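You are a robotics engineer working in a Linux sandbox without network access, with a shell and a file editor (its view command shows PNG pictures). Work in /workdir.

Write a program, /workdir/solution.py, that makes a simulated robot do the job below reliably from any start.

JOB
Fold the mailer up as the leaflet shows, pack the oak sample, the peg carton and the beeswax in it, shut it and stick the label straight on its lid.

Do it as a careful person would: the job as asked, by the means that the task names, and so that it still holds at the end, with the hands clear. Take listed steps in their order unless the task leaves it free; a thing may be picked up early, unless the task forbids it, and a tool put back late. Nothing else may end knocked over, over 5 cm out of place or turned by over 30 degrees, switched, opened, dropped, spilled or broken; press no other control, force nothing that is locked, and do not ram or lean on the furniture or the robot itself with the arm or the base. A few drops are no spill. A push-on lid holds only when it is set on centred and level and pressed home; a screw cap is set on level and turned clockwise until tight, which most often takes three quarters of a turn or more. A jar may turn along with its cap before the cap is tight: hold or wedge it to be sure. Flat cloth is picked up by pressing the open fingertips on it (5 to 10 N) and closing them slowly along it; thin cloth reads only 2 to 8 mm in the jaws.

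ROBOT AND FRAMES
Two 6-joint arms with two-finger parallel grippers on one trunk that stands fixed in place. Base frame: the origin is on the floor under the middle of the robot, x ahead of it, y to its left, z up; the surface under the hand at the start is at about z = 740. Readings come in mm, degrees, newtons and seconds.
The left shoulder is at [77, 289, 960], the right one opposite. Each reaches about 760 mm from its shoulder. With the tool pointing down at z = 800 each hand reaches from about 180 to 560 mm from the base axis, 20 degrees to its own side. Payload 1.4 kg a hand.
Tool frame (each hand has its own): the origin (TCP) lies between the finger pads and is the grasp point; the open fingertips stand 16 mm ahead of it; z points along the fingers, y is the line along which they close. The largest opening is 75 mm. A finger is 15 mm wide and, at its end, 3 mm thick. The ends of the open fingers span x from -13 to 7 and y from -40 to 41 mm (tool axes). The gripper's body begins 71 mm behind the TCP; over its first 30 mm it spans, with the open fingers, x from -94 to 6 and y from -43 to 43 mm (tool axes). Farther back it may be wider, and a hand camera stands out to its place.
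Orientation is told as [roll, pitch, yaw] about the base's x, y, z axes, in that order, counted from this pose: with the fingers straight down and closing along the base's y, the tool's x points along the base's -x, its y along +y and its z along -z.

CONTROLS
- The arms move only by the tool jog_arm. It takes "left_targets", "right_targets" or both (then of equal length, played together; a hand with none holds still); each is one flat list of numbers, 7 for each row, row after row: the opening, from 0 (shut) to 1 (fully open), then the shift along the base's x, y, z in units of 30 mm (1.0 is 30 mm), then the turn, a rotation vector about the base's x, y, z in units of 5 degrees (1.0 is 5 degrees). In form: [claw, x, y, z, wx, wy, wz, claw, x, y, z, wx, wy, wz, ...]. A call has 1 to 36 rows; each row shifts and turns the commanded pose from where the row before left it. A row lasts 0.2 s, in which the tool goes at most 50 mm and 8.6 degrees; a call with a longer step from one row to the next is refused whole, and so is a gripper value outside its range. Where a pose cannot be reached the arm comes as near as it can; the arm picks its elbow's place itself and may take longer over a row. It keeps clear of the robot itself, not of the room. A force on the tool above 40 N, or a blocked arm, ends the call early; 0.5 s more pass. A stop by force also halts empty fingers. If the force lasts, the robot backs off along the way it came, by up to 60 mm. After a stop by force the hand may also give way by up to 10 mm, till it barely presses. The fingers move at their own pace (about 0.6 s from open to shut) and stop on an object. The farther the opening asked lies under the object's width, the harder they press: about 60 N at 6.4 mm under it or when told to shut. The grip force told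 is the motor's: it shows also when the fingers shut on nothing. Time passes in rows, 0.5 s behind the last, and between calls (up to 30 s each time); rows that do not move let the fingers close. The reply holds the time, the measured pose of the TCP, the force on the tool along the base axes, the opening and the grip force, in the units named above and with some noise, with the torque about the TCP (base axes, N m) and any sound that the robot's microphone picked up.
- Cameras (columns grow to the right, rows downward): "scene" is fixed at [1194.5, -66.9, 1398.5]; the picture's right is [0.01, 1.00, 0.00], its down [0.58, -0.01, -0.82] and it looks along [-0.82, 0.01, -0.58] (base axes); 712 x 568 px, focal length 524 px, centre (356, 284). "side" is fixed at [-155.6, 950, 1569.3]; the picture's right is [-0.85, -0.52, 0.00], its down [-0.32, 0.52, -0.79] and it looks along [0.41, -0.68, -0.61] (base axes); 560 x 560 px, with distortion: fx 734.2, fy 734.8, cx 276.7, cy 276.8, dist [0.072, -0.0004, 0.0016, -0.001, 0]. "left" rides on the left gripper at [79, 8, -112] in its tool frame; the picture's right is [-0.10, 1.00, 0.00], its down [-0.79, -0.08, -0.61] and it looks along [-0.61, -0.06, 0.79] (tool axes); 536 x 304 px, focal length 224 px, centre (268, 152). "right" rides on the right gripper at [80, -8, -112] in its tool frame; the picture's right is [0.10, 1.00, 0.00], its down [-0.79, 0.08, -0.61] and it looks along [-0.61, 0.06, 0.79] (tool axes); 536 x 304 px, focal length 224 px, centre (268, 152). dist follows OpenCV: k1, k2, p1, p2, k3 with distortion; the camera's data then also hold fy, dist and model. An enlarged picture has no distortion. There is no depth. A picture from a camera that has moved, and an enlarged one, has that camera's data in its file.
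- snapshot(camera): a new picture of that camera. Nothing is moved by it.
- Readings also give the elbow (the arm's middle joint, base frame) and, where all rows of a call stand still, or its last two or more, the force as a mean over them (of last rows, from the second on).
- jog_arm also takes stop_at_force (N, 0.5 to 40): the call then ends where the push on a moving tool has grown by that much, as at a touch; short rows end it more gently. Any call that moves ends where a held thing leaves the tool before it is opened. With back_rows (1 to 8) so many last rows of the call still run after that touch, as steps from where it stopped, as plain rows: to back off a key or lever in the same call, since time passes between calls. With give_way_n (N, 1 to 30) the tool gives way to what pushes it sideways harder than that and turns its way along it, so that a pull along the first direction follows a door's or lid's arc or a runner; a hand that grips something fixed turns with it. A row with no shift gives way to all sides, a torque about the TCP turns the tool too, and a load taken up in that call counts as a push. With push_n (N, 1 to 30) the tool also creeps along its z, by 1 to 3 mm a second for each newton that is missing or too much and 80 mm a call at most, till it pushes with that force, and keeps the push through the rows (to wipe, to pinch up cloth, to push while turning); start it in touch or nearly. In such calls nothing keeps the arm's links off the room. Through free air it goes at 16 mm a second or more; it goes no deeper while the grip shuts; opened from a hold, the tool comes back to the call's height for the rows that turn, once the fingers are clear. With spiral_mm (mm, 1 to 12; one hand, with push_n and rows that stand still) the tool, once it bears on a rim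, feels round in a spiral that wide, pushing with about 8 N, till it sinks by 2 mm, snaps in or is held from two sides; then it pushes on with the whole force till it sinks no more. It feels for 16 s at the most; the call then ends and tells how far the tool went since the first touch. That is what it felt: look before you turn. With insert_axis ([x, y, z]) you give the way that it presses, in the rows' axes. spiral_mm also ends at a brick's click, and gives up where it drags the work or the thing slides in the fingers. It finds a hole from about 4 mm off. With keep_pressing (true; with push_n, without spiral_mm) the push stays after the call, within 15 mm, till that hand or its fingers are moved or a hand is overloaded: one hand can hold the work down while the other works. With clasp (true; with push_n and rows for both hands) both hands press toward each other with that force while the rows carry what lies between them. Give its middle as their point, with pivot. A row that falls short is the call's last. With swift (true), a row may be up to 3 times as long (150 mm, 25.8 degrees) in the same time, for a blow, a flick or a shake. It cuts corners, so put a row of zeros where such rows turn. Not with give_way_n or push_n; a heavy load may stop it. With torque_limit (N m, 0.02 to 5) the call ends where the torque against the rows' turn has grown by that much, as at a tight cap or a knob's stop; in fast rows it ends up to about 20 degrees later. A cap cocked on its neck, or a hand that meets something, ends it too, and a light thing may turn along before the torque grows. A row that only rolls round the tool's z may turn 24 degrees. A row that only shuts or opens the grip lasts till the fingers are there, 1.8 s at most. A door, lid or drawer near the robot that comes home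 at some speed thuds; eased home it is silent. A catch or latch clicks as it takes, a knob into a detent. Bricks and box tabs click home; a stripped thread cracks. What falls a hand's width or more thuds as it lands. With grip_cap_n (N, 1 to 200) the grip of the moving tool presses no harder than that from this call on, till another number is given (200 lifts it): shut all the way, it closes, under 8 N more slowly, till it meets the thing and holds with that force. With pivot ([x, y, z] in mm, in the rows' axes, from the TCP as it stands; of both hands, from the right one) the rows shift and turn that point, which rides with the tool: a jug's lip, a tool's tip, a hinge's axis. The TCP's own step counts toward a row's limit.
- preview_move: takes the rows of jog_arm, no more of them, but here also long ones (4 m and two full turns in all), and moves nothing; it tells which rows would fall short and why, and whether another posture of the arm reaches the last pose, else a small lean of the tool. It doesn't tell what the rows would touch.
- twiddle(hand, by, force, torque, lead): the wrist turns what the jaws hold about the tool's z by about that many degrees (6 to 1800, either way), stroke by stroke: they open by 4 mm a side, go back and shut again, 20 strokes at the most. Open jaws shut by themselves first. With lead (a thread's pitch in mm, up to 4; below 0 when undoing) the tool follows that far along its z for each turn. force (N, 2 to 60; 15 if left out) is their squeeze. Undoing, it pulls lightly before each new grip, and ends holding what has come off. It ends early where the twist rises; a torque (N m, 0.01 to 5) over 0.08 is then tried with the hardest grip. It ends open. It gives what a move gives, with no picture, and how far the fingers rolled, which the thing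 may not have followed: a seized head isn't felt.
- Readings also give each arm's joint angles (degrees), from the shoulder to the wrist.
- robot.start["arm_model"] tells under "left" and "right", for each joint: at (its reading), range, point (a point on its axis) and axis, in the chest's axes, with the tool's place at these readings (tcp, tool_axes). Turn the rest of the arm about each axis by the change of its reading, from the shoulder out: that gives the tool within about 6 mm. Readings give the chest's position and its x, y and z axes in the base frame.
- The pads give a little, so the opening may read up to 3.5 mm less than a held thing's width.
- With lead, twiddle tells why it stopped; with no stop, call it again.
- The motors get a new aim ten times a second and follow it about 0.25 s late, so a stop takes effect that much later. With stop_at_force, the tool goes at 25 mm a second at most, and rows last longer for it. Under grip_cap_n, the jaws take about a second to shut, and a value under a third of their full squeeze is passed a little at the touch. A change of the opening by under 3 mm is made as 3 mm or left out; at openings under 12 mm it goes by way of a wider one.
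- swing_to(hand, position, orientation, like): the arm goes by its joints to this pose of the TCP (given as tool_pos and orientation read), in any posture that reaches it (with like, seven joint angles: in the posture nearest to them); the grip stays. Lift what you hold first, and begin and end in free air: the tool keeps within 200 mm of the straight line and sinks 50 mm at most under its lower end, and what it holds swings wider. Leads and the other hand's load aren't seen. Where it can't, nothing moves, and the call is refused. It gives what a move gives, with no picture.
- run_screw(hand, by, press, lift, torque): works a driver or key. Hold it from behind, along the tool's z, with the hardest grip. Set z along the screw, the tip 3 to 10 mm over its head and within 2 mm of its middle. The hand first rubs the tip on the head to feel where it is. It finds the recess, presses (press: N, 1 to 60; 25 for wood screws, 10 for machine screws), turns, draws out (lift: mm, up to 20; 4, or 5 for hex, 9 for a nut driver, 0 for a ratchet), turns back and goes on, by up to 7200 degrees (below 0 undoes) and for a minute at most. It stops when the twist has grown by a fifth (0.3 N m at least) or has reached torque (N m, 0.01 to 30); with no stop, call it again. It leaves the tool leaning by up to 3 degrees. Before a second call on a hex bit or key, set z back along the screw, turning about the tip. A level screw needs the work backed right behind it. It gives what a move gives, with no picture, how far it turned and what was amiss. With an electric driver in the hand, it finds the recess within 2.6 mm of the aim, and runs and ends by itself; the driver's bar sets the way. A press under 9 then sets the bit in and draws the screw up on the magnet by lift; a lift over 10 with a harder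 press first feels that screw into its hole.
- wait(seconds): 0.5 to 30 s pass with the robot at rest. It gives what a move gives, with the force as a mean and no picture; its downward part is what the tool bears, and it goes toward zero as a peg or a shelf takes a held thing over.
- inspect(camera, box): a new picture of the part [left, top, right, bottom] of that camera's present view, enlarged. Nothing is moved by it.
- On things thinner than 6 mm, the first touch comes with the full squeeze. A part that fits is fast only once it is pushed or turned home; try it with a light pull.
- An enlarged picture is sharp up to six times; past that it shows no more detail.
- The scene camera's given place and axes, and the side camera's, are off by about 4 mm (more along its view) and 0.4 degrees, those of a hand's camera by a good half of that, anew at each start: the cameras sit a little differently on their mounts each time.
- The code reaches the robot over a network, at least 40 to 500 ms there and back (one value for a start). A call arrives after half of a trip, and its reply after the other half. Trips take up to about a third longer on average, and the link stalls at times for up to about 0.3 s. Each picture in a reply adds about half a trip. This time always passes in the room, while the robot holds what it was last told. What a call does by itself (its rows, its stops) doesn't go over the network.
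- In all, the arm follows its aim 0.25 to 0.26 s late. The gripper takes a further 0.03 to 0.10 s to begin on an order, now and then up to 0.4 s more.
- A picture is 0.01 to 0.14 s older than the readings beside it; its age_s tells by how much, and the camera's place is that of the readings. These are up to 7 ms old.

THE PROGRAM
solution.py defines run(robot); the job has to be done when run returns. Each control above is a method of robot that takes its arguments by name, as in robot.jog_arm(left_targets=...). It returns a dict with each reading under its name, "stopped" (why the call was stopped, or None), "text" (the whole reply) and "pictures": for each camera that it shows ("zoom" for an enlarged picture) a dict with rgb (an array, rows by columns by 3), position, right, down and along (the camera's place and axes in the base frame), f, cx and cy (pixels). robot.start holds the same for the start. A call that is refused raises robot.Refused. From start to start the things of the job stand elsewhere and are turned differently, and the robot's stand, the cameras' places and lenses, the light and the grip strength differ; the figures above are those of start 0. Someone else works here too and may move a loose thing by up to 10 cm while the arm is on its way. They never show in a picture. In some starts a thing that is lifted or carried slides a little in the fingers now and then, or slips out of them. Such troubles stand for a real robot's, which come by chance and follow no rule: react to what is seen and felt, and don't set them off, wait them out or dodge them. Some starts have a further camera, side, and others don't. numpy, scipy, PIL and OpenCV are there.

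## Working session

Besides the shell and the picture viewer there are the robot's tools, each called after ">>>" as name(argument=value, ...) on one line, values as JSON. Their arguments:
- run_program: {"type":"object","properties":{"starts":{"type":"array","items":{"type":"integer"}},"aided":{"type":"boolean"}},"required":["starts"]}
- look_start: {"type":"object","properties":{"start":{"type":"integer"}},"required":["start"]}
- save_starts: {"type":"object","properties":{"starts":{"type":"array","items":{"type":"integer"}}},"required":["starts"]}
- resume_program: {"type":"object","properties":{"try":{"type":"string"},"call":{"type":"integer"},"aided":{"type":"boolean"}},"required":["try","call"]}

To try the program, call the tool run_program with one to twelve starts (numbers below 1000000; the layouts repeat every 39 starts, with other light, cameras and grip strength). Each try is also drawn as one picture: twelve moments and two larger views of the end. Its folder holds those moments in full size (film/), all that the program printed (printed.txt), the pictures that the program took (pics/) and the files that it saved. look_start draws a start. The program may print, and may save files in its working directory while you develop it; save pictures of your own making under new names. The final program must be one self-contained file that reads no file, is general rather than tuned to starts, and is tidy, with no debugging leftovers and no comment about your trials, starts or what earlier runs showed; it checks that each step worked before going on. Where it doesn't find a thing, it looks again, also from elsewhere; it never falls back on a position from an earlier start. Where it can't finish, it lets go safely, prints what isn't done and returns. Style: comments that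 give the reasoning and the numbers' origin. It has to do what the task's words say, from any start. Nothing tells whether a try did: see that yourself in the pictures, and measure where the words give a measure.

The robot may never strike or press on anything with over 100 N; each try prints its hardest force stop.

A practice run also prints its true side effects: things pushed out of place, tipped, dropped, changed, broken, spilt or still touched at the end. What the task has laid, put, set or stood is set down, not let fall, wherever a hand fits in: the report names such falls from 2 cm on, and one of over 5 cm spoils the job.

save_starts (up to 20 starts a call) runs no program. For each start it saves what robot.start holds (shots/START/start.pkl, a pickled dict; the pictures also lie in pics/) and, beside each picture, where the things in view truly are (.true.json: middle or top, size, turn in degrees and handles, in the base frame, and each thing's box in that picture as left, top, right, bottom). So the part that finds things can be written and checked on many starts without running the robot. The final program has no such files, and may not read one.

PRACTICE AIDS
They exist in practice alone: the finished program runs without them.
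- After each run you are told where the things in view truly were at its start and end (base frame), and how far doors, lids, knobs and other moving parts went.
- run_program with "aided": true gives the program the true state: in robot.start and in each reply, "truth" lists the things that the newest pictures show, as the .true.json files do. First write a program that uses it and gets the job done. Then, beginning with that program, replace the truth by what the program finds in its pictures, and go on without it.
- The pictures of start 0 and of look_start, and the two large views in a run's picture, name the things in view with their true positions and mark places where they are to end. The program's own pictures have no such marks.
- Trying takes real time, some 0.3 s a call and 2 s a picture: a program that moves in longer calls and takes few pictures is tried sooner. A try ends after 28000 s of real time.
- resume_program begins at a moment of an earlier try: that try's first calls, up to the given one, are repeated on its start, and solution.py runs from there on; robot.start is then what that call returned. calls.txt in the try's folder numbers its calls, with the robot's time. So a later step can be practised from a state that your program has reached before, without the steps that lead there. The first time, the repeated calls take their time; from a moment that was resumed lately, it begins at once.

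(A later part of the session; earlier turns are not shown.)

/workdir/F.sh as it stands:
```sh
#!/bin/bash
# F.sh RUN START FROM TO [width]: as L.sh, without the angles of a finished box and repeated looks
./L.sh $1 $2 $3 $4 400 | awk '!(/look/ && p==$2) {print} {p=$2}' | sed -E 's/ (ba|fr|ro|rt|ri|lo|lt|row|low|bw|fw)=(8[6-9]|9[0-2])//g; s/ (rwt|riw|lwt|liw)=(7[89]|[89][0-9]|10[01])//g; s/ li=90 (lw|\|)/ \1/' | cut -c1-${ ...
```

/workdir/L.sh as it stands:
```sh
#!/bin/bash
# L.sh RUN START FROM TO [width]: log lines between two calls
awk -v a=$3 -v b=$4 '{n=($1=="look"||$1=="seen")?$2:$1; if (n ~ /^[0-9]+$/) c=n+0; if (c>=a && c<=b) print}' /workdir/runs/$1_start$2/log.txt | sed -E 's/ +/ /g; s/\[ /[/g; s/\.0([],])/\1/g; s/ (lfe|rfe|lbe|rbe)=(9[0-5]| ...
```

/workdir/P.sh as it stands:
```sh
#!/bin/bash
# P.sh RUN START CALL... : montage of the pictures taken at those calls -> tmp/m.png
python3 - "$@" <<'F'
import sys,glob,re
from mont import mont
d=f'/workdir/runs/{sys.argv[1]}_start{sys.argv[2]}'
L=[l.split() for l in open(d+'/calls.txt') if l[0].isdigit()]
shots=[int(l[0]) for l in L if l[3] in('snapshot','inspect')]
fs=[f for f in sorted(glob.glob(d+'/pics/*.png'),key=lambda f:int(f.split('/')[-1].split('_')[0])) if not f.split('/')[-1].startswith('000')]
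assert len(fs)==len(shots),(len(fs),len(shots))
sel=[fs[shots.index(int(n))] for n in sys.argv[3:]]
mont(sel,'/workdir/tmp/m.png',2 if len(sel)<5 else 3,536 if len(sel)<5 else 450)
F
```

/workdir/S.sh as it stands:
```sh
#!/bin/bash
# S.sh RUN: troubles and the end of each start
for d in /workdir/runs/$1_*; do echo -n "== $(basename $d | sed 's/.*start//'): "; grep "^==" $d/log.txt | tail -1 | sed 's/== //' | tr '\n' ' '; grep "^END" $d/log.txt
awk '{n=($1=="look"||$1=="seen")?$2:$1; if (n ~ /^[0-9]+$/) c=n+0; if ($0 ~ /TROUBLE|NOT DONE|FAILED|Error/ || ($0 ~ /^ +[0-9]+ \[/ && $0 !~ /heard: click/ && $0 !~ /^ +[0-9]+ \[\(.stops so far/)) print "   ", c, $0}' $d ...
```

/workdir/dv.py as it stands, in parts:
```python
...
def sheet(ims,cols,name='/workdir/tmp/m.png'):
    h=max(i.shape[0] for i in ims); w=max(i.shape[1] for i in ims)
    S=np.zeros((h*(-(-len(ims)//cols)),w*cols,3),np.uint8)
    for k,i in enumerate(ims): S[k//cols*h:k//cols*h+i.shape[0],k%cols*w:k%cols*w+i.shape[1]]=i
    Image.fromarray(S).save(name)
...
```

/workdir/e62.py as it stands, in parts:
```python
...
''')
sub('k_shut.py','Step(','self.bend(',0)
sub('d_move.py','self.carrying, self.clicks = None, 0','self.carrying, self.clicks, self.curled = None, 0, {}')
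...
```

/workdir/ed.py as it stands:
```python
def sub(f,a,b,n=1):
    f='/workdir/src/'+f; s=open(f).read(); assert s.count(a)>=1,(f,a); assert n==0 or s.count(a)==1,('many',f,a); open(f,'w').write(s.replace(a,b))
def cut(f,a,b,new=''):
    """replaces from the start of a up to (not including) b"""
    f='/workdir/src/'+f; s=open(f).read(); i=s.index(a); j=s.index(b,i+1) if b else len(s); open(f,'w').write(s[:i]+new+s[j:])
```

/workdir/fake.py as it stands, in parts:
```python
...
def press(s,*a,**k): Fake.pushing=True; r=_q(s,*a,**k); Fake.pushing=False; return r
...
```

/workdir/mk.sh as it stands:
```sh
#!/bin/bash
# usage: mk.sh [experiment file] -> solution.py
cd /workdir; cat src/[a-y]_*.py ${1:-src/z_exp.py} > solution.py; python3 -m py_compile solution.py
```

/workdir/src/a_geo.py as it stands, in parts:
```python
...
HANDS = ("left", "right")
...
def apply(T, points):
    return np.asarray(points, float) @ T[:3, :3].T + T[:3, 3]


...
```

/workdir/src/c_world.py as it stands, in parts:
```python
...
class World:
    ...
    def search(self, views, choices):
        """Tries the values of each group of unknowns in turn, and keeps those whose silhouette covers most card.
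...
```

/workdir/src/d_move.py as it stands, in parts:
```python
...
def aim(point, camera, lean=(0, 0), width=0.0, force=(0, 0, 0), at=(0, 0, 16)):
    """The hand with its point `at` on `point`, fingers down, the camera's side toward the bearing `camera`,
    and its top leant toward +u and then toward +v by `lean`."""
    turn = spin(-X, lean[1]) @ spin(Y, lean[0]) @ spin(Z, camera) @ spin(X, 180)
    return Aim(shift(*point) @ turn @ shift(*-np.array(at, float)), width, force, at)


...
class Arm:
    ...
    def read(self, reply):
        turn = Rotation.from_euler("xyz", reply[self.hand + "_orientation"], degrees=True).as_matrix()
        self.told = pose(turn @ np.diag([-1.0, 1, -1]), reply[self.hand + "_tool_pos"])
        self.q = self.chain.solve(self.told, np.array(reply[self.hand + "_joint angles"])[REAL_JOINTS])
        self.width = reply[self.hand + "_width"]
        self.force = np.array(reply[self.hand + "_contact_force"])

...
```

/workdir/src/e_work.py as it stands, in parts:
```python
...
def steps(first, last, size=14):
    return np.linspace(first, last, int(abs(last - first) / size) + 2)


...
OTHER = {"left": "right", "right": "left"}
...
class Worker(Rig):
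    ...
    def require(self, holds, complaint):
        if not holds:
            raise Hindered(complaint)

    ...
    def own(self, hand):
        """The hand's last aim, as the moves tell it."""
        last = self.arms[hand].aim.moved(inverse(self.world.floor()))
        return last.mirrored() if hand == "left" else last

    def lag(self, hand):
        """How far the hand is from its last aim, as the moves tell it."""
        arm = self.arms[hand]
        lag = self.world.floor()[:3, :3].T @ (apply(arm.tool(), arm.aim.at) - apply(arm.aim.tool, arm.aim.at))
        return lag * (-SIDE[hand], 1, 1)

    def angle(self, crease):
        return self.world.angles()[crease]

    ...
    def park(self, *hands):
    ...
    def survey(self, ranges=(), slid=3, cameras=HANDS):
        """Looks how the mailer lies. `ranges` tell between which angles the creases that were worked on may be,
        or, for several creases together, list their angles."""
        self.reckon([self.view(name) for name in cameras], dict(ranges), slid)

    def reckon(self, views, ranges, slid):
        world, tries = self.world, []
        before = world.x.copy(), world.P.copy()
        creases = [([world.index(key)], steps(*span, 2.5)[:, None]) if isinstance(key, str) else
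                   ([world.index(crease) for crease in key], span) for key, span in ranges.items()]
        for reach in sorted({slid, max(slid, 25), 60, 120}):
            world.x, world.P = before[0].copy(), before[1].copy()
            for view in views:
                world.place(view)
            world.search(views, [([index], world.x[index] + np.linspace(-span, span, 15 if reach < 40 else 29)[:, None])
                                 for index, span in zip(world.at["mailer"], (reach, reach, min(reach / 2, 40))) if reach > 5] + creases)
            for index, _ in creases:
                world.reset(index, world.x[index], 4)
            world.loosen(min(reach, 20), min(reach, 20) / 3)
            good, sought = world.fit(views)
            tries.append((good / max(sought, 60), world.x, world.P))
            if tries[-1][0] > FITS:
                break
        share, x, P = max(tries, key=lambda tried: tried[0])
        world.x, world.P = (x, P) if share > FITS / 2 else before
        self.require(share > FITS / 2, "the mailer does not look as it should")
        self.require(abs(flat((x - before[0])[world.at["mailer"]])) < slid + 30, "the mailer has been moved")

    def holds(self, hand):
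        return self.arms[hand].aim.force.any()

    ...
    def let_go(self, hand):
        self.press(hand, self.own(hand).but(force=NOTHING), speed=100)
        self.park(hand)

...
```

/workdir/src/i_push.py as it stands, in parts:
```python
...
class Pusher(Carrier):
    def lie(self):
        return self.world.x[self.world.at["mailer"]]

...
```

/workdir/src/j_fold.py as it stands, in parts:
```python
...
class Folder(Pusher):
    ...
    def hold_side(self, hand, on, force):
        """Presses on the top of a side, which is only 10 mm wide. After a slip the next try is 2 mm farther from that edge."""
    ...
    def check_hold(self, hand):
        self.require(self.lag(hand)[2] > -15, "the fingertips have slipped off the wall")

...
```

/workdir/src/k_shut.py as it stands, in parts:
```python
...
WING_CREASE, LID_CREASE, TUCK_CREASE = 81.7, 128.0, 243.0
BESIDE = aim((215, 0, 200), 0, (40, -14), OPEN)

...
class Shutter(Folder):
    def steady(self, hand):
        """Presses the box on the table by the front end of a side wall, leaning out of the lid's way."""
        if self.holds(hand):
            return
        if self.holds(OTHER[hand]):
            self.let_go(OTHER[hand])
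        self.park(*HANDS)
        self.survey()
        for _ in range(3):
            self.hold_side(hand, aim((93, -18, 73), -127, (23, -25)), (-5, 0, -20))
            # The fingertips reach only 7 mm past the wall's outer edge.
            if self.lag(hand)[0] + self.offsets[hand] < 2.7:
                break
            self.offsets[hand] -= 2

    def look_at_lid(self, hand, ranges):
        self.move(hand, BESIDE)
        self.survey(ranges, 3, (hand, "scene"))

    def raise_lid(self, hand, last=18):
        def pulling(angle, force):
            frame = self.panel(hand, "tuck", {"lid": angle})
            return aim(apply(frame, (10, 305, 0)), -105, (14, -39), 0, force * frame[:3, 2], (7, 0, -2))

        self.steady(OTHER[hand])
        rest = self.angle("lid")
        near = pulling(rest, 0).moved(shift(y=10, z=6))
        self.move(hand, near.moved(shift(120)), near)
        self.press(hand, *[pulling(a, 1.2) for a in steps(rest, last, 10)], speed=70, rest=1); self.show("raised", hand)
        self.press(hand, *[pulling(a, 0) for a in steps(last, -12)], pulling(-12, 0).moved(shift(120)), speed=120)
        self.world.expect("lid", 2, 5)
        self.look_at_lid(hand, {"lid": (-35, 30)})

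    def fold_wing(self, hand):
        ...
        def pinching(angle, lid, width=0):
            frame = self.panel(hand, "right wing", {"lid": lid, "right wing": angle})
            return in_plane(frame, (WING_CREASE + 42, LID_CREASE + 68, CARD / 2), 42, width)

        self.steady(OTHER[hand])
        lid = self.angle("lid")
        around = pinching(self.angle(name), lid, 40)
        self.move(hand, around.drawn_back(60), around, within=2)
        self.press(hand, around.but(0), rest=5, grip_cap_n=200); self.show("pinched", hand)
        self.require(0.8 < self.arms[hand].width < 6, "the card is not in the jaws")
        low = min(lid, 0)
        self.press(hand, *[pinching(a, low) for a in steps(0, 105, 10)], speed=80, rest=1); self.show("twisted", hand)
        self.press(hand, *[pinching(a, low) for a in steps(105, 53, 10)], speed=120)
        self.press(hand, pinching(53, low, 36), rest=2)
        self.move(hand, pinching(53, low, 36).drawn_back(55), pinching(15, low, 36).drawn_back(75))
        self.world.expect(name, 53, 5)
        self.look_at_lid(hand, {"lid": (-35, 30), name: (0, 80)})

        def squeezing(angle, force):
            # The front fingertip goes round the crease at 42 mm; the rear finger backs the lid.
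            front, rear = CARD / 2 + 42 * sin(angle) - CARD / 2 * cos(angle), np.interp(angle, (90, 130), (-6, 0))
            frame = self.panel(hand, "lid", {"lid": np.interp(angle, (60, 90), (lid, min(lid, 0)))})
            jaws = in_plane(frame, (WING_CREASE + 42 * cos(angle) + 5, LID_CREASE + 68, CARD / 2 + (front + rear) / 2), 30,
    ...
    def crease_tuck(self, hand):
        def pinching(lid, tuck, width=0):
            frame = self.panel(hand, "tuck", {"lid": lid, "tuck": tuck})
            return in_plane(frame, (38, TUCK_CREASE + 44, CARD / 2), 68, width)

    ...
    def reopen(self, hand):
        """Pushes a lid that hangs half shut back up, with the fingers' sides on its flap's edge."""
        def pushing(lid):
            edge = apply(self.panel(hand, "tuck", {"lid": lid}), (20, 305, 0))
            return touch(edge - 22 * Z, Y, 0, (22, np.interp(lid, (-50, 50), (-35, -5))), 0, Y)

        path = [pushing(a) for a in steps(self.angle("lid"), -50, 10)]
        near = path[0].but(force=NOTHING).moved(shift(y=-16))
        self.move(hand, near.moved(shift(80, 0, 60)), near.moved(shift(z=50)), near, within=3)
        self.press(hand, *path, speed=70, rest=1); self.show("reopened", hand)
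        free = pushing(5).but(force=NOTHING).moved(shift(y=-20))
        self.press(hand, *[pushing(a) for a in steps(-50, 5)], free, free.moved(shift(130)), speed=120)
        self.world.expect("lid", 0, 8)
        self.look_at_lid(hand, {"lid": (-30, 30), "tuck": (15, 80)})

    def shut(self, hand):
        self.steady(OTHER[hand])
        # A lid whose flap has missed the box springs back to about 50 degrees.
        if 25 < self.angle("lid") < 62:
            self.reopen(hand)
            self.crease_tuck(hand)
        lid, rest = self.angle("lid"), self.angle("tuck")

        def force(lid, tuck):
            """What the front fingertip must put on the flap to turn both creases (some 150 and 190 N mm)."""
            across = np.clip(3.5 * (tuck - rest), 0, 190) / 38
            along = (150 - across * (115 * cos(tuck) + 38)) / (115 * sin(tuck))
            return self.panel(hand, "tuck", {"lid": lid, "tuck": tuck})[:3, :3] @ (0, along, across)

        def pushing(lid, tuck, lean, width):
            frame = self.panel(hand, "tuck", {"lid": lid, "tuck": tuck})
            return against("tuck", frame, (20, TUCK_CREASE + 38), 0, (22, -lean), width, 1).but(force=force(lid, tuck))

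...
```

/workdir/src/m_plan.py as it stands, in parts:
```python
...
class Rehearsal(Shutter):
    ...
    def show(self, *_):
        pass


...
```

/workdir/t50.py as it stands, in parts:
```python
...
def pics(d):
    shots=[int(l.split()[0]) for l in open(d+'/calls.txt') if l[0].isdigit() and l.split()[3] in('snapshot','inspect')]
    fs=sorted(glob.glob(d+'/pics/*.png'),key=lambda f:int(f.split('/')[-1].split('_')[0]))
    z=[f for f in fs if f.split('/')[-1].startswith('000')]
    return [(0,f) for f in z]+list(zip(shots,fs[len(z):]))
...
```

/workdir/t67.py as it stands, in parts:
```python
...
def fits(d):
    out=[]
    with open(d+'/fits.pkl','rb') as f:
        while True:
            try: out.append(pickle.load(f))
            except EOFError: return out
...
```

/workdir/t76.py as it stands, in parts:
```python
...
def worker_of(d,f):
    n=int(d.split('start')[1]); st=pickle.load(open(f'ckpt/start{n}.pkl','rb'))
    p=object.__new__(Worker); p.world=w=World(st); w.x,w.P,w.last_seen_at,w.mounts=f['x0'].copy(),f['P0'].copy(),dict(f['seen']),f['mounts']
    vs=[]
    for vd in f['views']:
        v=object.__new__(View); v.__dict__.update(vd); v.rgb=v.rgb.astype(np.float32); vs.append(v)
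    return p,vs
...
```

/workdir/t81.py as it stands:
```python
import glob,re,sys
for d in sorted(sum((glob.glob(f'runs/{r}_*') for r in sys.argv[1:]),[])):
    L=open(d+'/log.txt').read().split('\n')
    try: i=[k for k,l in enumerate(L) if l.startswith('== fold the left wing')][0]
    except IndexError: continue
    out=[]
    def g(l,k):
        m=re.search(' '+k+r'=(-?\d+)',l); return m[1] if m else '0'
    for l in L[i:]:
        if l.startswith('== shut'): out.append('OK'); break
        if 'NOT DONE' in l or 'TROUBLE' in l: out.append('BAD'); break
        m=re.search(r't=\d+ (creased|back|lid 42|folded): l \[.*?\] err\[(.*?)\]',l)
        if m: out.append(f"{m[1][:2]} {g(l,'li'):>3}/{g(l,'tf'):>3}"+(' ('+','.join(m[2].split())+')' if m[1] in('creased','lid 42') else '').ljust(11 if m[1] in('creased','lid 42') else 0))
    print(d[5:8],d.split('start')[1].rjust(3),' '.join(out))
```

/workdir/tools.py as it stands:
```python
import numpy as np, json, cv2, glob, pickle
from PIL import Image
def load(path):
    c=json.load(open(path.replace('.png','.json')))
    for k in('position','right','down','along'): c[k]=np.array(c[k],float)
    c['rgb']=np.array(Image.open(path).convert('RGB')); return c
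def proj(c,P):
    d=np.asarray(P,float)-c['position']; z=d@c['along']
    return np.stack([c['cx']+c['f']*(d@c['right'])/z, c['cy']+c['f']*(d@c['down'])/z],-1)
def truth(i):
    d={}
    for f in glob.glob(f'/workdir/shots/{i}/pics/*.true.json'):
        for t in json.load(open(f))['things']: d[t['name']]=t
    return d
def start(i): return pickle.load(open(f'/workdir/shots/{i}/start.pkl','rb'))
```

```bash
cd /workdir; ./S.sh 078 130 9; python3 t81.py 078
```

```text
== 141: stick the label done at call 648 t=1126 END 648 1126.1 cpu 42 wall 2043 MB 321
== 142: stick the label done at call 645 t=1239 END 645 1239.3 cpu 40 wall 2323 MB 346
 79 79 ['stopped in row 5 (left hand): the force on the tool passed its limit at 40 N (the readings are from after the stop); the 
== 143: stick the label done at call 642 t=1092 END 642 1092.1 cpu 40 wall 1996 MB 520
== 144: stick the label done at call 725 t=1258 END 725 1258.2 cpu 54 wall 2306 MB 548
 128 128 ["right hand out of reach, approached as far as the arm can: row 1 (row 1: the arm would meet the robot's body; short by 
 128 TROUBLE fold the right front ear a pose is out of reach
== 145: stick the label done at call 619 t=1074 END 619 1073.9 cpu 37 wall 2011 MB 269
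== 146: stick the label done at call 659 t=1090 END 659 1090.2 cpu 45 wall 2057 MB 436
 636 636 ['right hand out of reach, approached as far as the arm can: row 1 (row 1: the arm would meet the other arm; short by 10.
== 147: stick the label done at call 689 t=1089 END 689 1089.3 cpu 46 wall 1984 MB 535
== 148: stick the label done at call 639 t=1152 END 639 1151.7 cpu 39 wall 2221 MB 415
 367 367 ['stopped in row 5 (right hand): the force on the tool passed its limit at 52 N (the readings are from after the stop); t
 589 589 ["right hand out of reach, approached as far as the arm can: row 29 (row 29: the arm would meet the robot's body; short b
== 149: stick the label done at call 670 t=1190 END 670 1189.8 cpu 42 wall 2155 MB 402
== 150: stick the label done at call 684 t=1354 END 684 1353.8 cpu 47 wall 2374 MB 445
 376 376 ['stopped in row 5 (left hand): the force on the tool passed its limit at 40 N (the readings are from after the stop); th
 410 410 ['stopped in row 5 (right hand): the force on the tool passed its limit at 40 N (the readings are from after the stop); t
== 151: fold the left wing done at call 529 t=935 END 601 1061.4 cpu 88 wall 1920 MB 251
 539 TROUBLE crease the tuck flap the mailer does not look as it should
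 558 TROUBLE crease the tuck flap the mailer does not look as it should
 573 TROUBLE crease the tuck flap the mailer does not look as it should
 588 TROUBLE crease the tuck flap the mailer does not look as it should
 600 FAILED crease the tuck flap could not crease the tuck flap
== 152: stick the label done at call 652 t=1081 END 652 1081.3 cpu 38 wall 1994 MB 328
078 141 cr -44/122 (0,2,7)    ba -15/ 66 li  45/ 98 (-5,3,-2)  fo  46/120 fo  50/126 fo  60/123 OK
078 142 cr -44/123 (3,1,5)    ba -13/ 66 li  42/ 98 (-4,7,-2)  fo  43/122 fo  52/121 fo  64/120 OK
078 143 cr -44/122 (2,2,8)    ba -15/ 67 li  39/100 (-4,1,-5)  fo  41/125 fo  50/124 fo  61/123 OK
078 144 cr -42/122 (1,0,6)    ba -12/ 66 li  45/ 97 (-4,5,0)   fo  45/121 fo  53/121 fo  65/120 OK
078 145 cr -42/122 (1,1,9)    ba -11/ 64 li  51/ 92 (0,1,-3)   fo  57/118 fo  53/122 fo  64/118 OK
078 146 cr -45/121 (3,-1,8)   ba -14/ 64 li  37/ 99 (1,8,2)    fo  43/120 fo  52/123 fo  61/123 OK
078 147 cr -40/120 (1,1,10)   ba -14/ 65 li  46/ 99 (-1,5,2)   fo  53/119 fo  50/127 fo  65/120 OK
078 148 cr -43/121 (1,1,6)    ba -16/ 66 li  41/100 (-4,1,-4)  fo  40/126 fo  49/123 fo  60/123 OK
078 149 cr -42/120 (0,0,8)    ba -13/ 64 li  45/ 96 (-1,2,1)   fo  42/125 fo  51/123 fo  62/121 OK
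078 150 cr -41/121 (1,2,7)    ba -13/ 65 li  42/ 99 (-3,4,0)   fo  44/123 fo  51/125 fo  61/124 OK
078 151 cr  54/ 19 (7,0,-2)   ba  25/  0 BAD
078 152 cr -40/121 (1,1,9)    ba -12/ 65 li  47/ 96 (-3,4,1)   fo  44/122 fo  54/120 fo  64/118 OK
```

```bash
cd /workdir && ./F.sh 078 151 512 562 150; sed -n '/^526 /,/^541 /p' runs/078_start151/calls.txt | tr '\n' ';'
```

```text
512 t=905 twisted: l [-74 22 140] err[-4 0 0] w2.0 g50 F[-6 -3 1] M=383,-9,741,-90,0 llw=105 rlw=95 li=-2
 look 518 266/704 [382.8 -6.7 -90. ] rw=96 lw=55 | M=383,-9,741,-90,0 rlw=95 li=-2 llw=54
521 t=922 120: l [-65 42 136] err[1 -3 -4] w43.2 g1 F[-4 -2 1] M=383,-9,741,-90,0 llw=116 rlw=95 li=-2
522 t=925 170: l [-51 58 131] err[-6 -1 -8] w13.2 g1 F[-3 -5 1] M=383,-9,741,-90,0 llw=163 li=-3 rlw=95
523 t=926 flat: l [-50 60 131] err[-5 -2 -7] w6.8 g20 F[-2 -4 -1] M=383,-9,742,-90,0 llw=172 li=-3 rlw=95
524 t=929 let: l [-97 46 137] err[0 0 -3] w49.6 g0 F[0 -2 0] M=383,-9,741,-90,0 llw=95 rlw=95 li=-4
 look 528 292/678 [383.1 -6.4 -89.9] li=-2 rw=95 lw=96 | M=383,-9,741,-90,0 rlw=95 li=-4 llw=95
== fold the left wing done at call 529 t=935
532 t=941 pinched: l [-38 69 225] err[0 -2 -1] w2.4 g50 F[0 2 4] M=393,-9,742,-90,0 tf=16 llw=95 li=-3 rlw=95
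533 t=945 creased: l [-31 109 151] err[7 0 -2] w2.0 g50 F[0 0 3] M=565,-18,741,-91,0 tf=19 llw=95 li=54 rlw=95
534 t=947 back: l [-33 69 213] err[5 4 5] w2.0 g49 F[0 1 0] M=548,-15,766,-90,25 li=25 llw=95 rlw=95
 look 539 0/730 [383.1 -6.4 -89.9] li=-40 tu=64 rw=95 lw=96 | M=555,-15,741,-90,0 llw=95
TROUBLE crease the tuck flap the mailer does not look as it should
 look 547 0/372 [395.1 -4.6 -89.9] li=-12 tu=64 rw=95 lw=96 | M=555,-15,741,-90,0 rlw=95
 look 551 0/967 [395.1 -18.4 -91.6] li=-12 tu=64 rw=95 lw=96 | M=555,-15,741,-90,0 rlw=95 llw=95 tf=5 li=20
 look 555 8/1201 [384.3 -6.5 -89.8] li=-46 rw=95 lw=96 | M=555,-15,741,-90,0 rlw=95 llw=95 tf=5 li=20
 look 558 0/397 [383.1 -6.4 -89.9] li=-12 tu=64 rw=95 lw=96 | M=555,-15,741,-90,0 rlw=95 llw=95 tf=5 li=20
TROUBLE crease the tuck flap the mailer does not look as it should
 look 562 0/425 [395.1 -8.1 -95.9] li=-12 tu=64 rw=95 lw=96 | M=555,-15,741,-90,0 rlw=95 llw=95 tf=5 li=20
526 932.1 s jog_arm;527 932.5 s snapshot;528 932.9 s snapshot;529 934.8 s wait;530 937.6 s jog_arm;531 938.9 s jog_arm;532 940.9 s jog_arm;533 944.8 s jog_arm;534 947.1 s jog_arm;535 948.5 s jog_arm;536 950.3 s jog_arm;537 952.4 s jog_arm;538 952.7 s snapshot;539 953.1 s snapshot;540 957.3 s jog_arm;541 958.9 s jog_arm;
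```

```bash
cd /workdir && ./F.sh 078 151 495 512 150; grep -h "steady: r" runs/078_*/log.txt | cut -c1-75 | tail -22; ./P.sh 078 151 527 528 538 539; grep -n "def hold_side" -A16 src/j_fold.py
```

```text
 look 496 230/636 [383.6 -9.9 -91. ] rw=96 | M=383,-10,741,-91,0 li=-3 rlw=95
== fold the right wing done at call 497 t=873
 look 502 138/379 [382.2 -10. -90.3] rw=96 | M=383,-10,741,-91,0 rlw=95
507 t=893 steady: r [96 -24 68] err[3 -6 -5] w0.0 g39 F[7 1 21] M=383,-10,741,-91,0 rlw=95
511 t=900 pinched: l [-123 62 138] err[0 0 -1] w2.0 g50 F[0 -2 0] M=384,-10,742,-91,0 rlw=95
512 t=905 twisted: l [-74 22 140] err[-4 0 0] w2.0 g50 F[-6 -3 1] M=383,-9,741,-90,0 llw=105 rlw=95 li=-2
383 t=621 steady: r [84  2 72] err[-2 -1 -1] w67.7 g0 F[ 3  3 23] M=398,98,
538 t=895 steady: r [ 95 -24  68] err[ 2 -6 -5] w0.0 g41 F[ 4  1 20] M=397,
461 t=776 steady: r [86  2 71] err[-1 -1 -2] w67.7 g0 F[ 6  1 23] M=364,41,
618 t=1053 steady: r [ 94 -26  67] err[ 1 -8 -6] w0.0 g43 F[ 5 -1 23] M=389
369 t=612 steady: r [85  0 73] err[-2 -3  0] w67.9 g0 F[ 7 -1 24] M=389,-4,
509 t=863 steady: r [ 95 -25  66] err[ 2 -7 -7] w0.0 g37 F[ 5 -2 22] M=388,
366 t=565 steady: r [86  1 75] err[ 0 -2  2] w68.0 g0 F[ 6  2 28] M=354,-77
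539 t=870 steady: r [ 99 -25  68] err[ 6 -7 -5] w0.0 g46 F[ 9 -1 26] M=386,
544 t=878 steady: r [ 95 -22  68] err[ 4 -4 -5] w0.0 g46 F[ 8 -4 23] M=386,
434 t=659 steady: r [83 -1 70] err[-3 -4 -3] w67.7 g0 F[ 6  0 21] M=392,99,
581 t=902 steady: r [ 92 -23  68] err[-1 -5 -5] w0.0 g40 F[ 1  1 18] M=393,
357 t=609 steady: r [83  1 71] err[-4 -2 -2] w67.5 g0 F[ 6 -1 22] M=376,63,
520 t=915 steady: r [ 96 -25  66] err[ 3 -7 -7] w0.0 g43 F[ 4  0 21] M=385,
525 t=924 steady: r [ 93 -25  68] err[ 2 -7 -5] w0.0 g44 F[ 4  0 20] M=385,
399 t=674 steady: r [82  0 72] err[-4 -3 -1] w67.7 g0 F[ 6  1 23] M=389,70,
562 t=978 steady: r [ 93 -26  67] err[ 0 -8 -6] w0.0 g42 F[ 4  0 21] M=392,
401 t=766 steady: r [87 -1 71] err[ 0 -4 -2] w67.9 g0 F[ 3  3 25] M=388,72,
574 t=1119 steady: r [ 95 -26  68] err[ 2 -8 -5] w0.0 g39 F[ 6 -1 22] M=395
358 t=614 steady: r [86  0 72] err[-1 -2 -1] w68.0 g0 F[ 6  0 25] M=383,-10
507 t=893 steady: r [ 96 -24  68] err[ 3 -6 -5] w0.0 g39 F[ 7  1 21] M=383,
398 t=637 steady: r [84  1 71] err[-3 -2 -2] w68.2 g0 F[ 5  2 25] M=414,-4,
538 t=876 steady: r [ 93 -25  69] err[ 0 -7 -4] w0.0 g39 F[ 4 -1 20] M=413,
316:    def hold_side(self, hand, on, force):
317-        """Presses on the top of a side, which is only 10 mm wide. After a slip the next try is 2 mm farther from that edge."""
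318-        on = on.moved(shift(self.offsets[hand]))
319-        self.move(hand, on.moved(shift(10, 0, 42)), on.moved(shift(z=8)), within=1.5)
320-        self.press(hand, on, on.but(force=force), speed=50, rest=1); self.show("steady", hand)
321-        u, _, z = self.lag(hand)
322-        self.offsets[hand] -= 2 * np.sign(u) * (z < -15)
323-        self.check_hold(hand)
324-
325-    def check_hold(self, hand):
326-        self.require(self.lag(hand)[2] > -15, "the fingertips have slipped off the wall")
327-
328-    def raise_walls(self):
329-        """Raises the back and front walls, and locks them with the right side's roll."""
330-        if self.past("back", 75) and self.past("front", 75):
331-            # An unlocked roll keeps them nearly upright by its friction.
332-            self.hold_side("left", self.astride(0, share=0.46), (-2, 0, -22))
```

View /workdir/tmp/m.png

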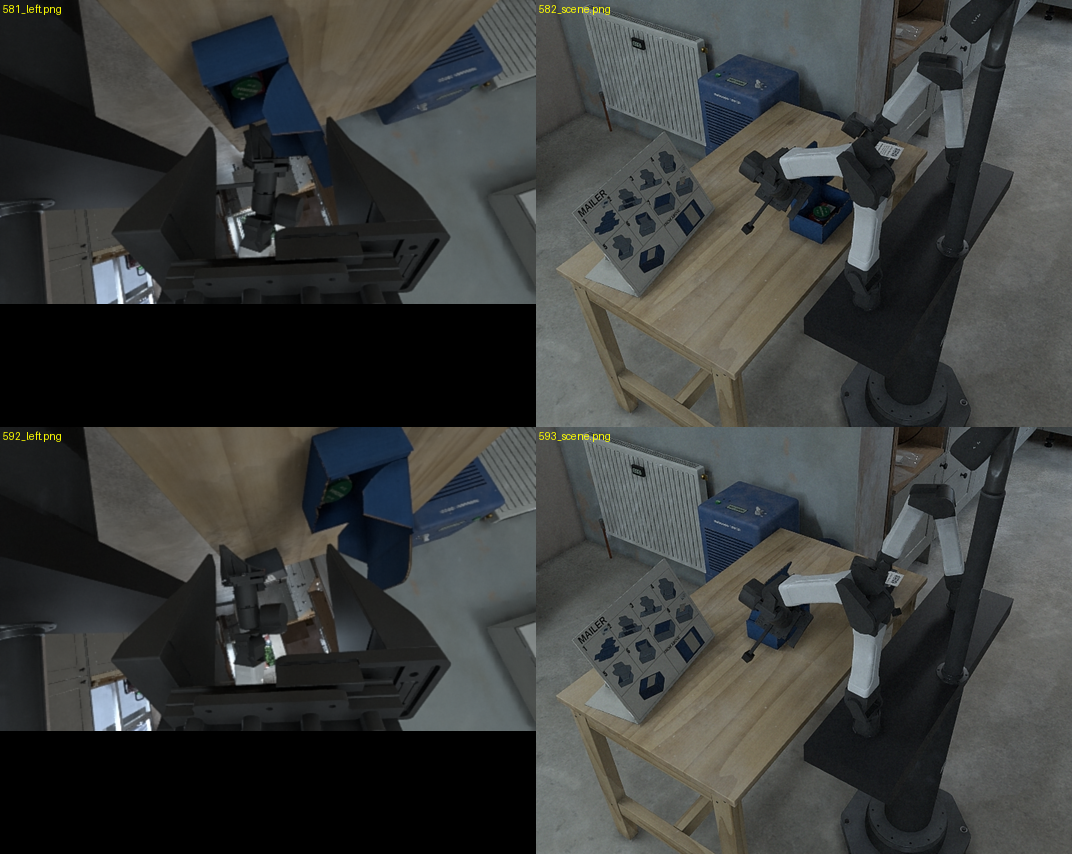

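```bash
cd /workdir && cat > t83.py <<'E'
from t50 import *
ims=[]
for run,n,ks in (('078',151,(517,527)),('078',152,None),('078',150,None)):
    d=f'/workdir/runs/{run}_start{n}'; P=dict(pics(d))
    if not ks:
        k=int(re.search(r'== fold the left wing done at call (\d+)',open(d+'/log.txt').read())[1]); ks=[k-2]
    for k in ks:
        im=cv2.imread(P[k])[90:200,200:320,::-1]; ims.append(cv2.resize(np.uint8(np.clip(im*2.5,0,255)),None,fx=3,fy=3,interpolation=cv2.INTER_CUBIC))
sheet(ims,4)
E
sed -i '1a import re' t83.py; python3 t83.py; cat runs/078_start151/pics/582_scene.json | head -c 600
```

```text
{"position": [-344.8, 1201.5, 1998.9], "right": [-0.8365, -0.5479, 0.0], "down": [-0.356, 0.5435, -0.7602], "along": [0.4165, -0.6359, -0.6497], "f": 780.3, "cx": 356.0, "cy": 284.0, "age_s": 0.05}
```

View /workdir/tmp/m.png

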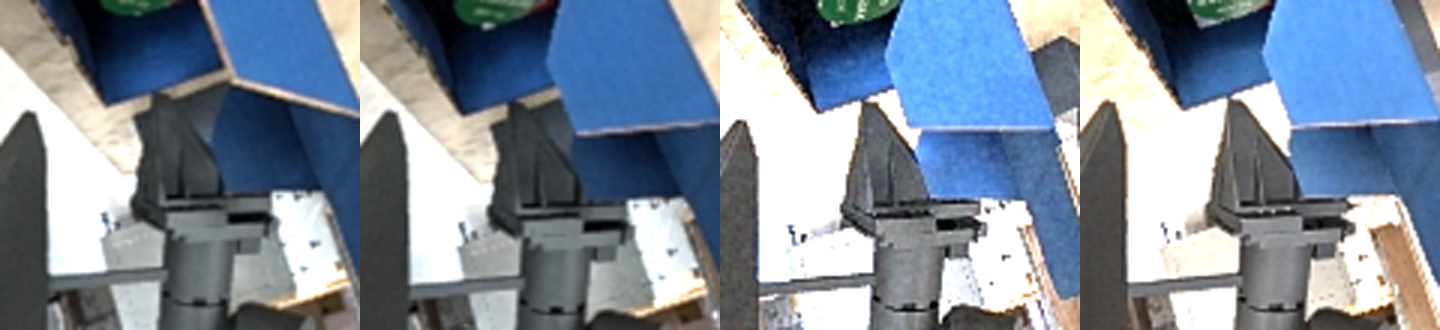

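```bash
cd /workdir && grep -n "def search" -B22 -A32 src/c_world.py; cat t76.py; grep -n "def drag" -A36 src/*.py | cut -d- -f3- 
```

```text
96-        self.P[:, index] *= kept
97-        self.P[index, index] += (1 - kept ** 2) * np.square(DRIFT)
98-        self.last_seen_at[hand] = q
99-
100-    def misses(self, view, reach):
101-        """How far the view's edges lie from where they are expected, and how the unknowns move them."""
102-        about, A = self.place(view)
103-        frames = self.frames()
104-        edges = Edges(view, frames, view.hidden)
105-        if len(edges.points) == 0:
106-            return edges, np.zeros((0, len(self.x))), np.zeros(0), np.zeros(0, bool)
107-        misses, found = edges.search(view, reach)
108-        points, across = edges.points, edges.across
109-        J = -np.hstack([across, np.radians(np.cross(points - about, across))]) @ A
110-        J[:, self.at["mailer"]] = np.c_[across[:, :2], np.radians(np.cross(points - frames["floor"][:3, 3], across)[:, 2])]
111-        for k, name in enumerate(CREASES):
112-            _, at, axis, _ = PANELS[name]
113-            rides = np.array([name in lineage(panel) for panel in PANELS])[edges.panel]
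114-            moment = np.radians(np.cross(points - apply(frames[name], at), across)) @ frames[name][:3, :3] @ axis
115-            J[:, self.at["creases"][k]] = moment * rides
116-        return edges, J, misses, found
117-
118:    def search(self, views, choices):
119-        """Tries the values of each group of unknowns in turn, and keeps those whose silhouette covers most card.
120-        Scores are in square millimetres; each degree or millimetre off the expected value costs 4."""
121-        votes = [card_votes(view) * (2 * view.depth(self.floor()[:3, 3]) / view.f[0]) ** 2 for view in views]
122-        expected = self.x.copy()
123-
124-        def score(index, values):
125-            self.x[index] = values
126-            frames = self.frames()
127-            for view in views:
128-                self.place(view)
129-            return (sum(np.sum(vote * silhouette(view, frames, vote.shape)) for view, vote in zip(views, votes))
130-                    - 4 * np.abs(values - expected[index]).max())
131-
132-        for index, rows in choices * min(len(choices), 3):
133-            self.x[index] = max([self.x[index], *rows], key=partial(score, index))
134-
135-    def fit(self, views, reaches=(12, 8, 5, 3, 2, 2)):
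136-        """Moves the unknowns till the blank's edges lie on those in the views. Returns the share that does."""
137-        for view in views:
138-            if view.name in HANDS:
139-                self.wander(view.name, view.q)
140-        before, prior = self.x.copy(), np.linalg.inv(self.P)
141-        for reach in reaches:
142-            parts = [self.misses(view, reach) for view in views]
143-            J, misses, found = (np.concatenate([part[k] for part in parts]) for k in (1, 2, 3))
144-            step, information = robust_step(J[found], misses[found], reach / 3, prior, self.x - before)
145-            self.x = self.x + step
146-        self.P = np.linalg.inv(information)
147-        for view in views:
148-            self.place(view)
149-        good = found & (np.abs(misses - J @ step) < 1.2)
150-        return good.sum(), len(good)
from dv import *
from multiprocessing import Pool
def worker_of(d,f):
    n=int(d.split('start')[1]); st=pickle.load(open(f'ckpt/start{n}.pkl','rb'))
    p=object.__new__(Worker); p.world=w=World(st); w.x,w.P,w.last_seen_at,w.mounts=f['x0'].copy(),f['P0'].copy(),dict(f['seen']),f['mounts']
    vs=[]
    for vd in f['views']:
        v=object.__new__(View); v.__dict__.update(vd); v.rgb=v.rgb.astype(np.float32); vs.append(v)
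    return p,vs
def one(d):
    out=[]
    try: F=list(fits(d))
    except Exception: return out
    for f in F:
        names=[v['name'] for v in f['views']]
        if 'scene' not in names or len(names)!=2 or 'lid' not in f['ranges']: continue
        p,vs=worker_of(d,f); t=f['truth']; o=f['old']
        tl=t.get('mailer lid',{}).get('now'); tt=t.get('mailer tuck flap',{}).get('now')
        e0=f['x'][[p.world.index('lid'),p.world.index('tuck')]]
        if e0[0]>60: continue
        r={k:v for k,v in f['ranges'].items() if k!='lid'}
        p.world.expect('lid',20,5); p.world.expect('tuck',35,5)
        r={('lid','tuck'):np.array([(l,k) for l in steps(-45,92,4) for k in (0,15,35,55,75,95,115)]),**r}
        try: p.reckon(vs,r,3); e=[p.angle('lid'),p.angle('tuck')]
        except Hindered as h: e=[999,999]
        out.append((d[5:],f['n'],names[0],tl,tt,e0.round(0),np.round(e)))
    return out
if __name__=='__main__':
    bad=n=0
    for o in Pool(4).map(one,sorted(glob.glob('runs/069_*')+glob.glob('runs/070_*'))):
        for r in o:
            n+=1
            if abs(r[5][0]-r[6][0])>5 or abs(r[5][1]-r[6][1])>10: print(*r); bad+=1
    print(bad,n)
src/j_fold.py:352:    def drag(self, goal):
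        """Takes the mailer to a lie by an upright ear or a rolled side wall; once the lid hangs over that, by the front wall."""
        changes, choices = [lying(lie) @ inverse(self.world.floor()) for lie in self.clear_way(goal)], []
        for hand in HANDS:
            if self.locked("left") and self.past("lid", -18):
                handles = [(aim((45, -59, 44), 0, (15, -10)), CARD)]
            elif self.angle(f"{hand} inner") > 80:
                handles = [(aim((89.7, -19, 45), -90, (0, -8)), 12)]
            else:
                handles = [(self.pinching(wall, self.angle(wall), -5 - 0.3 * self.angle(wall)), CARD)
                           for wall in TOWARD if self.angle(f"{hand} {wall} ear") > 80]
            for handle, thickness in handles:
                tool = self.placed(hand, [handle])[0].tool
                margin = self.hand_margins(hand, np.array([np.eye(4), *changes]) @ tool, self.room.feeder(), 34).min()
                choices.append((min(margin, 1) + thickness / 50 + min(margin, 3) / 100, hand, handle, thickness))
        _, hand, handle, thickness = max(choices, key=lambda choice: choice[0])
        self.stand_by(OTHER[hand])
        self.pinch(hand, handle, 200 if thickness == CARD else 25, thickness)
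        self.insist(hand, [self.arms[hand].aim.moved(change).but(force=-1 * Z) for change in changes], speed=60); self.show("dragged", hand)
        self.world.reset(self.world.at["mailer"], goal, (3, 3, 1.5))
        self.unpinch(hand)
        self.park(*HANDS)
        self.survey((), 20)

    def bend(self, what, action, crease, least, ranges):
        """A step that is done when a crease rests past `least` degrees."""
        return Step(what, action, partial(self.past, crease, least), ranges)

    def ear_steps(self):
        return [self.bend(f"fold the {hand} {ear}", partial(self.fold_ear, hand, ear), f"{hand} {ear}", 80, {f"{hand} {ear}": (0, 100)})
                for hand in ("right", "left") for ear in ("back ear", "front ear")]

    def box_steps(self):
        return [*(self.bend(f"crease the {hand} flap", partial(self.crease_flap, hand), f"{hand} outer", 14, {f"{hand} outer": (0, 40)})
                  for hand in ("right", "left")),
                self.bend("crease the front wall", self.crease_front, "front", 38, {"front": (0, 70)}),
                Step("raise the walls and roll the right side", self.raise_walls, partial(self.locked, "right"),
```

```bash
cd /workdir && cat > e.py <<'E'
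from ed import *
sub('e_work.py','sorted({slid, max(slid, 25), 60, 120})','sorted({slid, max(slid, 25), 60, 120, 220})')
E
python3 e.py; cat > t84.py <<'E'
from t76 import *
for f in fits('runs/078_start151'):
    if 538<f['n']<560:
        p,vs=worker_of('runs/078_start151',f); t=time.time()
        try: p.reckon(vs,f['ranges'],f['slid']); r='ok'
        except Hindered as h: r=str(h)
        print(f['n'],[v.name for v in vs],r,p.lie() if hasattr(p,'lie') else p.world.x[p.world.at['mailer']],round(p.angle('lid')),round(p.angle('tuck')),round(time.time()-t,1))
E
OMP_NUM_THREADS=1 python3 t84.py
```

```text
539 ['left', 'scene'] the mailer has been moved [554.49 -12.7  -89.66] 14 64 2.9
547 ['left', 'right'] the mailer has been moved [554.4  -12.94 -90.39] -12 64 3.5
551 ['left', 'right', 'scene', 'side'] the mailer has been moved [554.16 -13.93 -91.04] -8 64 5.5
555 ['left', 'right', 'scene'] the mailer has been moved [553.8  -12.15 -89.73] 22 35 6.4
558 ['left', 'right'] the mailer has been moved [552.93 -13.06 -90.74] -9 64 3.2
```

```bash
cd /workdir && cat > e.py <<'E'
from ed import *
cut('k_shut.py','    def steady(self, hand):','    def look_at_lid','''    def steady(self, hand, at=87):
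        """Presses the box on the table by the front end of a side wall, leaning out of the lid's way. At 87 mm from
        the middle the fingertips' lowest corner stands on the wall's top."""
        if self.holds(hand) and abs(apply(self.own(hand).tool, (0, 0, 16))[0] - self.offsets[hand] - at) < 3 and self.lag(hand)[2] > -15:
            return
        for holder in filter(self.holds, HANDS):
            self.let_go(holder)
        self.park(*HANDS)
        self.survey()
        for _ in range(3):
            self.hold_side(hand, aim((at, -18, 73), -127, (23, -25)), (-5, 0, -20))
            # From 96 mm on, they slip off its outer edge.
            if at + self.offsets[hand] + self.lag(hand)[0] < 95.7:
                break
            self.offsets[hand] -= 2

''')
sub('k_shut.py','''        self.require(0.8 < self.arms[hand].width < 6, "the card is not in the jaws")
        self.press(hand, *[pinching(np.interp(a, (first, 126), (lid, -51)), a) for a in steps(first, 126, 8)], speed=70, rest=1); self.show("creased", hand)
''','''        self.require(0.8 < self.arms[hand].width < 6, "the card is not in the jaws")
        # Without the other hand's hold the whole box would follow.
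        for part in np.array_split(steps(first, 126, 8), 3):
            self.check_hold(OTHER[hand])
            self.press(hand, *[pinching(np.interp(a, (first, 126), (lid, -51)), a) for a in part], speed=70, rest=1); self.show("creased", hand, OTHER[hand])
''')
sub('k_shut.py','''        path = [pushing(a) for a in steps(self.angle("lid"), -50, 10)]
''','''        self.steady(OTHER[hand])
        path = [pushing(a) for a in steps(self.angle("lid"), -50, 10)]
''')
sub('k_shut.py','''        self.steady(OTHER[hand])
        # A lid whose flap has missed the box springs back to about 50 degrees.
        if 25 < self.angle("lid") < 62:
            self.reopen(hand)
            self.crease_tuck(hand)
''','''        # A lid whose flap has missed the box springs back to about 50 degrees.
        if 25 < self.angle("lid") < 62:
            self.reopen(hand)
            self.crease_tuck(hand)
        # The wing has to pass inside of the fingertips.
        self.steady(OTHER[hand], 93)
''')
E
python3 e.py; sed -n '/def steady/,/def raise_lid/p' src/k_shut.py; cat ed.py; grep -n "offsets" src/*.py | cut -c1-150
```

```text
    def steady(self, hand, at=87):
        """Presses the box on the table by the front end of a side wall, leaning out of the lid's way. At 87 mm from
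        the middle the fingertips' lowest corner stands on the wall's top."""
        if self.holds(hand) and abs(apply(self.own(hand).tool, (0, 0, 16))[0] - self.offsets[hand] - at) < 3 and self.lag(hand)[2] > -15:
            return
        for holder in filter(self.holds, HANDS):
            self.let_go(holder)
        self.park(*HANDS)
        self.survey()
        for _ in range(3):
            self.hold_side(hand, aim((at, -18, 73), -127, (23, -25)), (-5, 0, -20))
            # From 96 mm on, they slip off its outer edge.
            if at + self.offsets[hand] + self.lag(hand)[0] < 95.7:
                break
            self.offsets[hand] -= 2

    def look_at_lid(self, hand, ranges):
        self.move(hand, BESIDE)
        self.survey(ranges, 3, (hand, "scene"))

    def raise_lid(self, hand, last=18):
def sub(f,a,b,n=1):
    f='/workdir/src/'+f; s=open(f).read(); assert s.count(a)>=1,(f,a); assert n==0 or s.count(a)==1,('many',f,a); open(f,'w').write(s.replace(a,b))
def cut(f,a,b,new=''):
    """replaces from the start of a up to (not including) b"""
    f='/workdir/src/'+f; s=open(f).read(); i=s.index(a); j=s.index(b,i+1) if b else len(s); open(f,'w').write(s[:i]+new+s[j:])
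src/d_move.py:148:        self.carrying, self.clicks, self.curled, self.offsets = None, 0, {}, dict.fromkeys(HANDS, 0)
src/j_fold.py:318:        on = on.moved(shift(self.offsets[hand]))
src/j_fold.py:322:        self.offsets[hand] -= 2 * np.sign(u) * (z < -15)
src/k_shut.py:18:        if self.holds(hand) and abs(apply(self.own(hand).tool, (0, 0, 16))[0] - self.offsets[hand] - at) < 3 and self.lag(hand)[2] > 
src/k_shut.py:27:            if at + self.offsets[hand] + self.lag(hand)[0] < 95.7:
src/k_shut.py:29:            self.offsets[hand] -= 2
src/m_plan.py:14:        self.clicks, self.curled, self.offsets = 0, {}, dict.fromkeys(HANDS, 0)
```

```bash
cd /workdir && cat > e.py <<'E'
from ed import *
sub('k_shut.py','''        if self.holds(hand) and abs(apply(self.own(hand).tool, (0, 0, 16))[0] - self.offsets[hand] - at) < 3 and self.lag(hand)[2] > -15:
''','''        if self.holds(hand) and self.lag(hand)[2] > -15:
''')
sub('k_shut.py','''        self.steady(OTHER[hand])
        path = [pushing(a) for a in steps(self.angle("lid"), -50, 10)]
''','''        self.steady(OTHER[hand], PAST_WING)
        path = [pushing(a) for a in steps(self.angle("lid"), -50, 10)]
''')
sub('k_shut.py','''        # The wing has to pass inside of the fingertips.
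        self.steady(OTHER[hand], 93)
''','''        self.let_go(OTHER[hand])
        self.steady(OTHER[hand], PAST_WING)
''')
sub('k_shut.py','''BESIDE = aim(''','''# Fingertips on a side wall have to stand this far from the middle to let the lid's wing come down inside of them.
PAST_WING = 93
BESIDE = aim(''')
E
python3 e.py; ./mk.sh && export OMP_NUM_THREADS=1 && V=9 python3 fake.py 9 | cut -c1-160 | grep -E "TROUBLE|END|Err|FAIL|LIMIT"; ./F.sh 078 144 120 130 260; ./F.sh 078 146 630 640 260;  ./F.sh 078 148 362 370 200; ./F.sh 078 148 586 592 260; ./F.sh 078 142 74 82 200
```

```text
END 571 1001.6000000000004 cpu 29 wall 29 MB 473 < 
122 t=182 edge: r [142 -91 0] err[-1 -3 0] w32.2 g2 F[-1 2 -2] M=295,27,741,-102,0 
124 t=188 top: r [50 -90 5] err[4 -2 -3] w31.8 g0 F[3 -2 7] M=295,27,741,-102,0 
 look 127 67/181 [294.6 28.3 -102.4] rfe=20 | M=295,27,741,-102,0 
 128 ["right hand out of reach, approached as far as the arm can: row 1 (row 1: the arm would meet the robot's body; short by 31.0 mm and 6.0 degrees)"]
TROUBLE fold the right front ear a pose is out of reach
633 t=1040 holds: l [9 36 74] err[-1 0 -1] w0.0 g46 F[-1 -4 14] li=91 llw=94
635 t=1044 label left: r [14 -67 80] err[0 -1 0] w14.2 g0 F[4 0 0] li=91 llw=94
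 636 ['right hand out of reach, approached as far as the arm can: row 1 (row 1: the arm would meet the other arm; short by 10.0 mm and 0.0 degrees)']
362 t=623 45: l [-53 -15 40] err[-3 4 -1] w49.4 g1 F[0 -1 2] M=375,63,741,-89,0 liw=41
363 t=624 72: l [-65 -14 34] err[4 5 4] w24.6 g1 F[-3 -5 4] M=375,63,741,-89,0 liw=60
364 t=626 pinched 0: l [-82 -15 32] err[7 4 1] w21.3 g15 F[-1 -2 5] M=375,63,741,-89,0 liw=65
365 t=629 pinched 13: l [-85 -15 33] err[4 4 2] w15.4 g22 F[5 4 4] M=375,63,741,-89,0 lwt=75
366 t=631 pinched 13: l [-86 -15 33] err[3 4 2] w15.1 g56 F[4 4 5] M=375,63,741,-89,0 lwt=75
 367 ['stopped in row 5 (right hand): the force on the tool passed its limit at 52 N (the readings are from after the stop); the commanded pose is now the measured one', ('stops so far', '1, the harde
368 t=635 pinched 0: l [-88 -15 33] err[0 4 2] w8.4 g56 F[-4 -2 4] M=376,65,741,-89,0 liw=105 lwt=75
 seen 588 label 0.85 270-308j 89 err 0.3 -2.9 0.5 z=815 tilt=0
label plan (np.float64(0.9689718498410775), np.float64(22.5), -1, np.int64(66), np.int64(45), 0)
 589 ["right hand out of reach, approached as far as the arm can: row 29 (row 29: the arm would meet the robot's body; short by 6.0 mm and 2.0 degrees)", ('stops so far', '1, the hardest at 52 N')]
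 79 ['stopped in row 5 (left hand): the force on the tool passed its limit at 40 N (the readings are from after the stop); the commanded pose is now the measured one', ('stops so far', '1, the hardest
```

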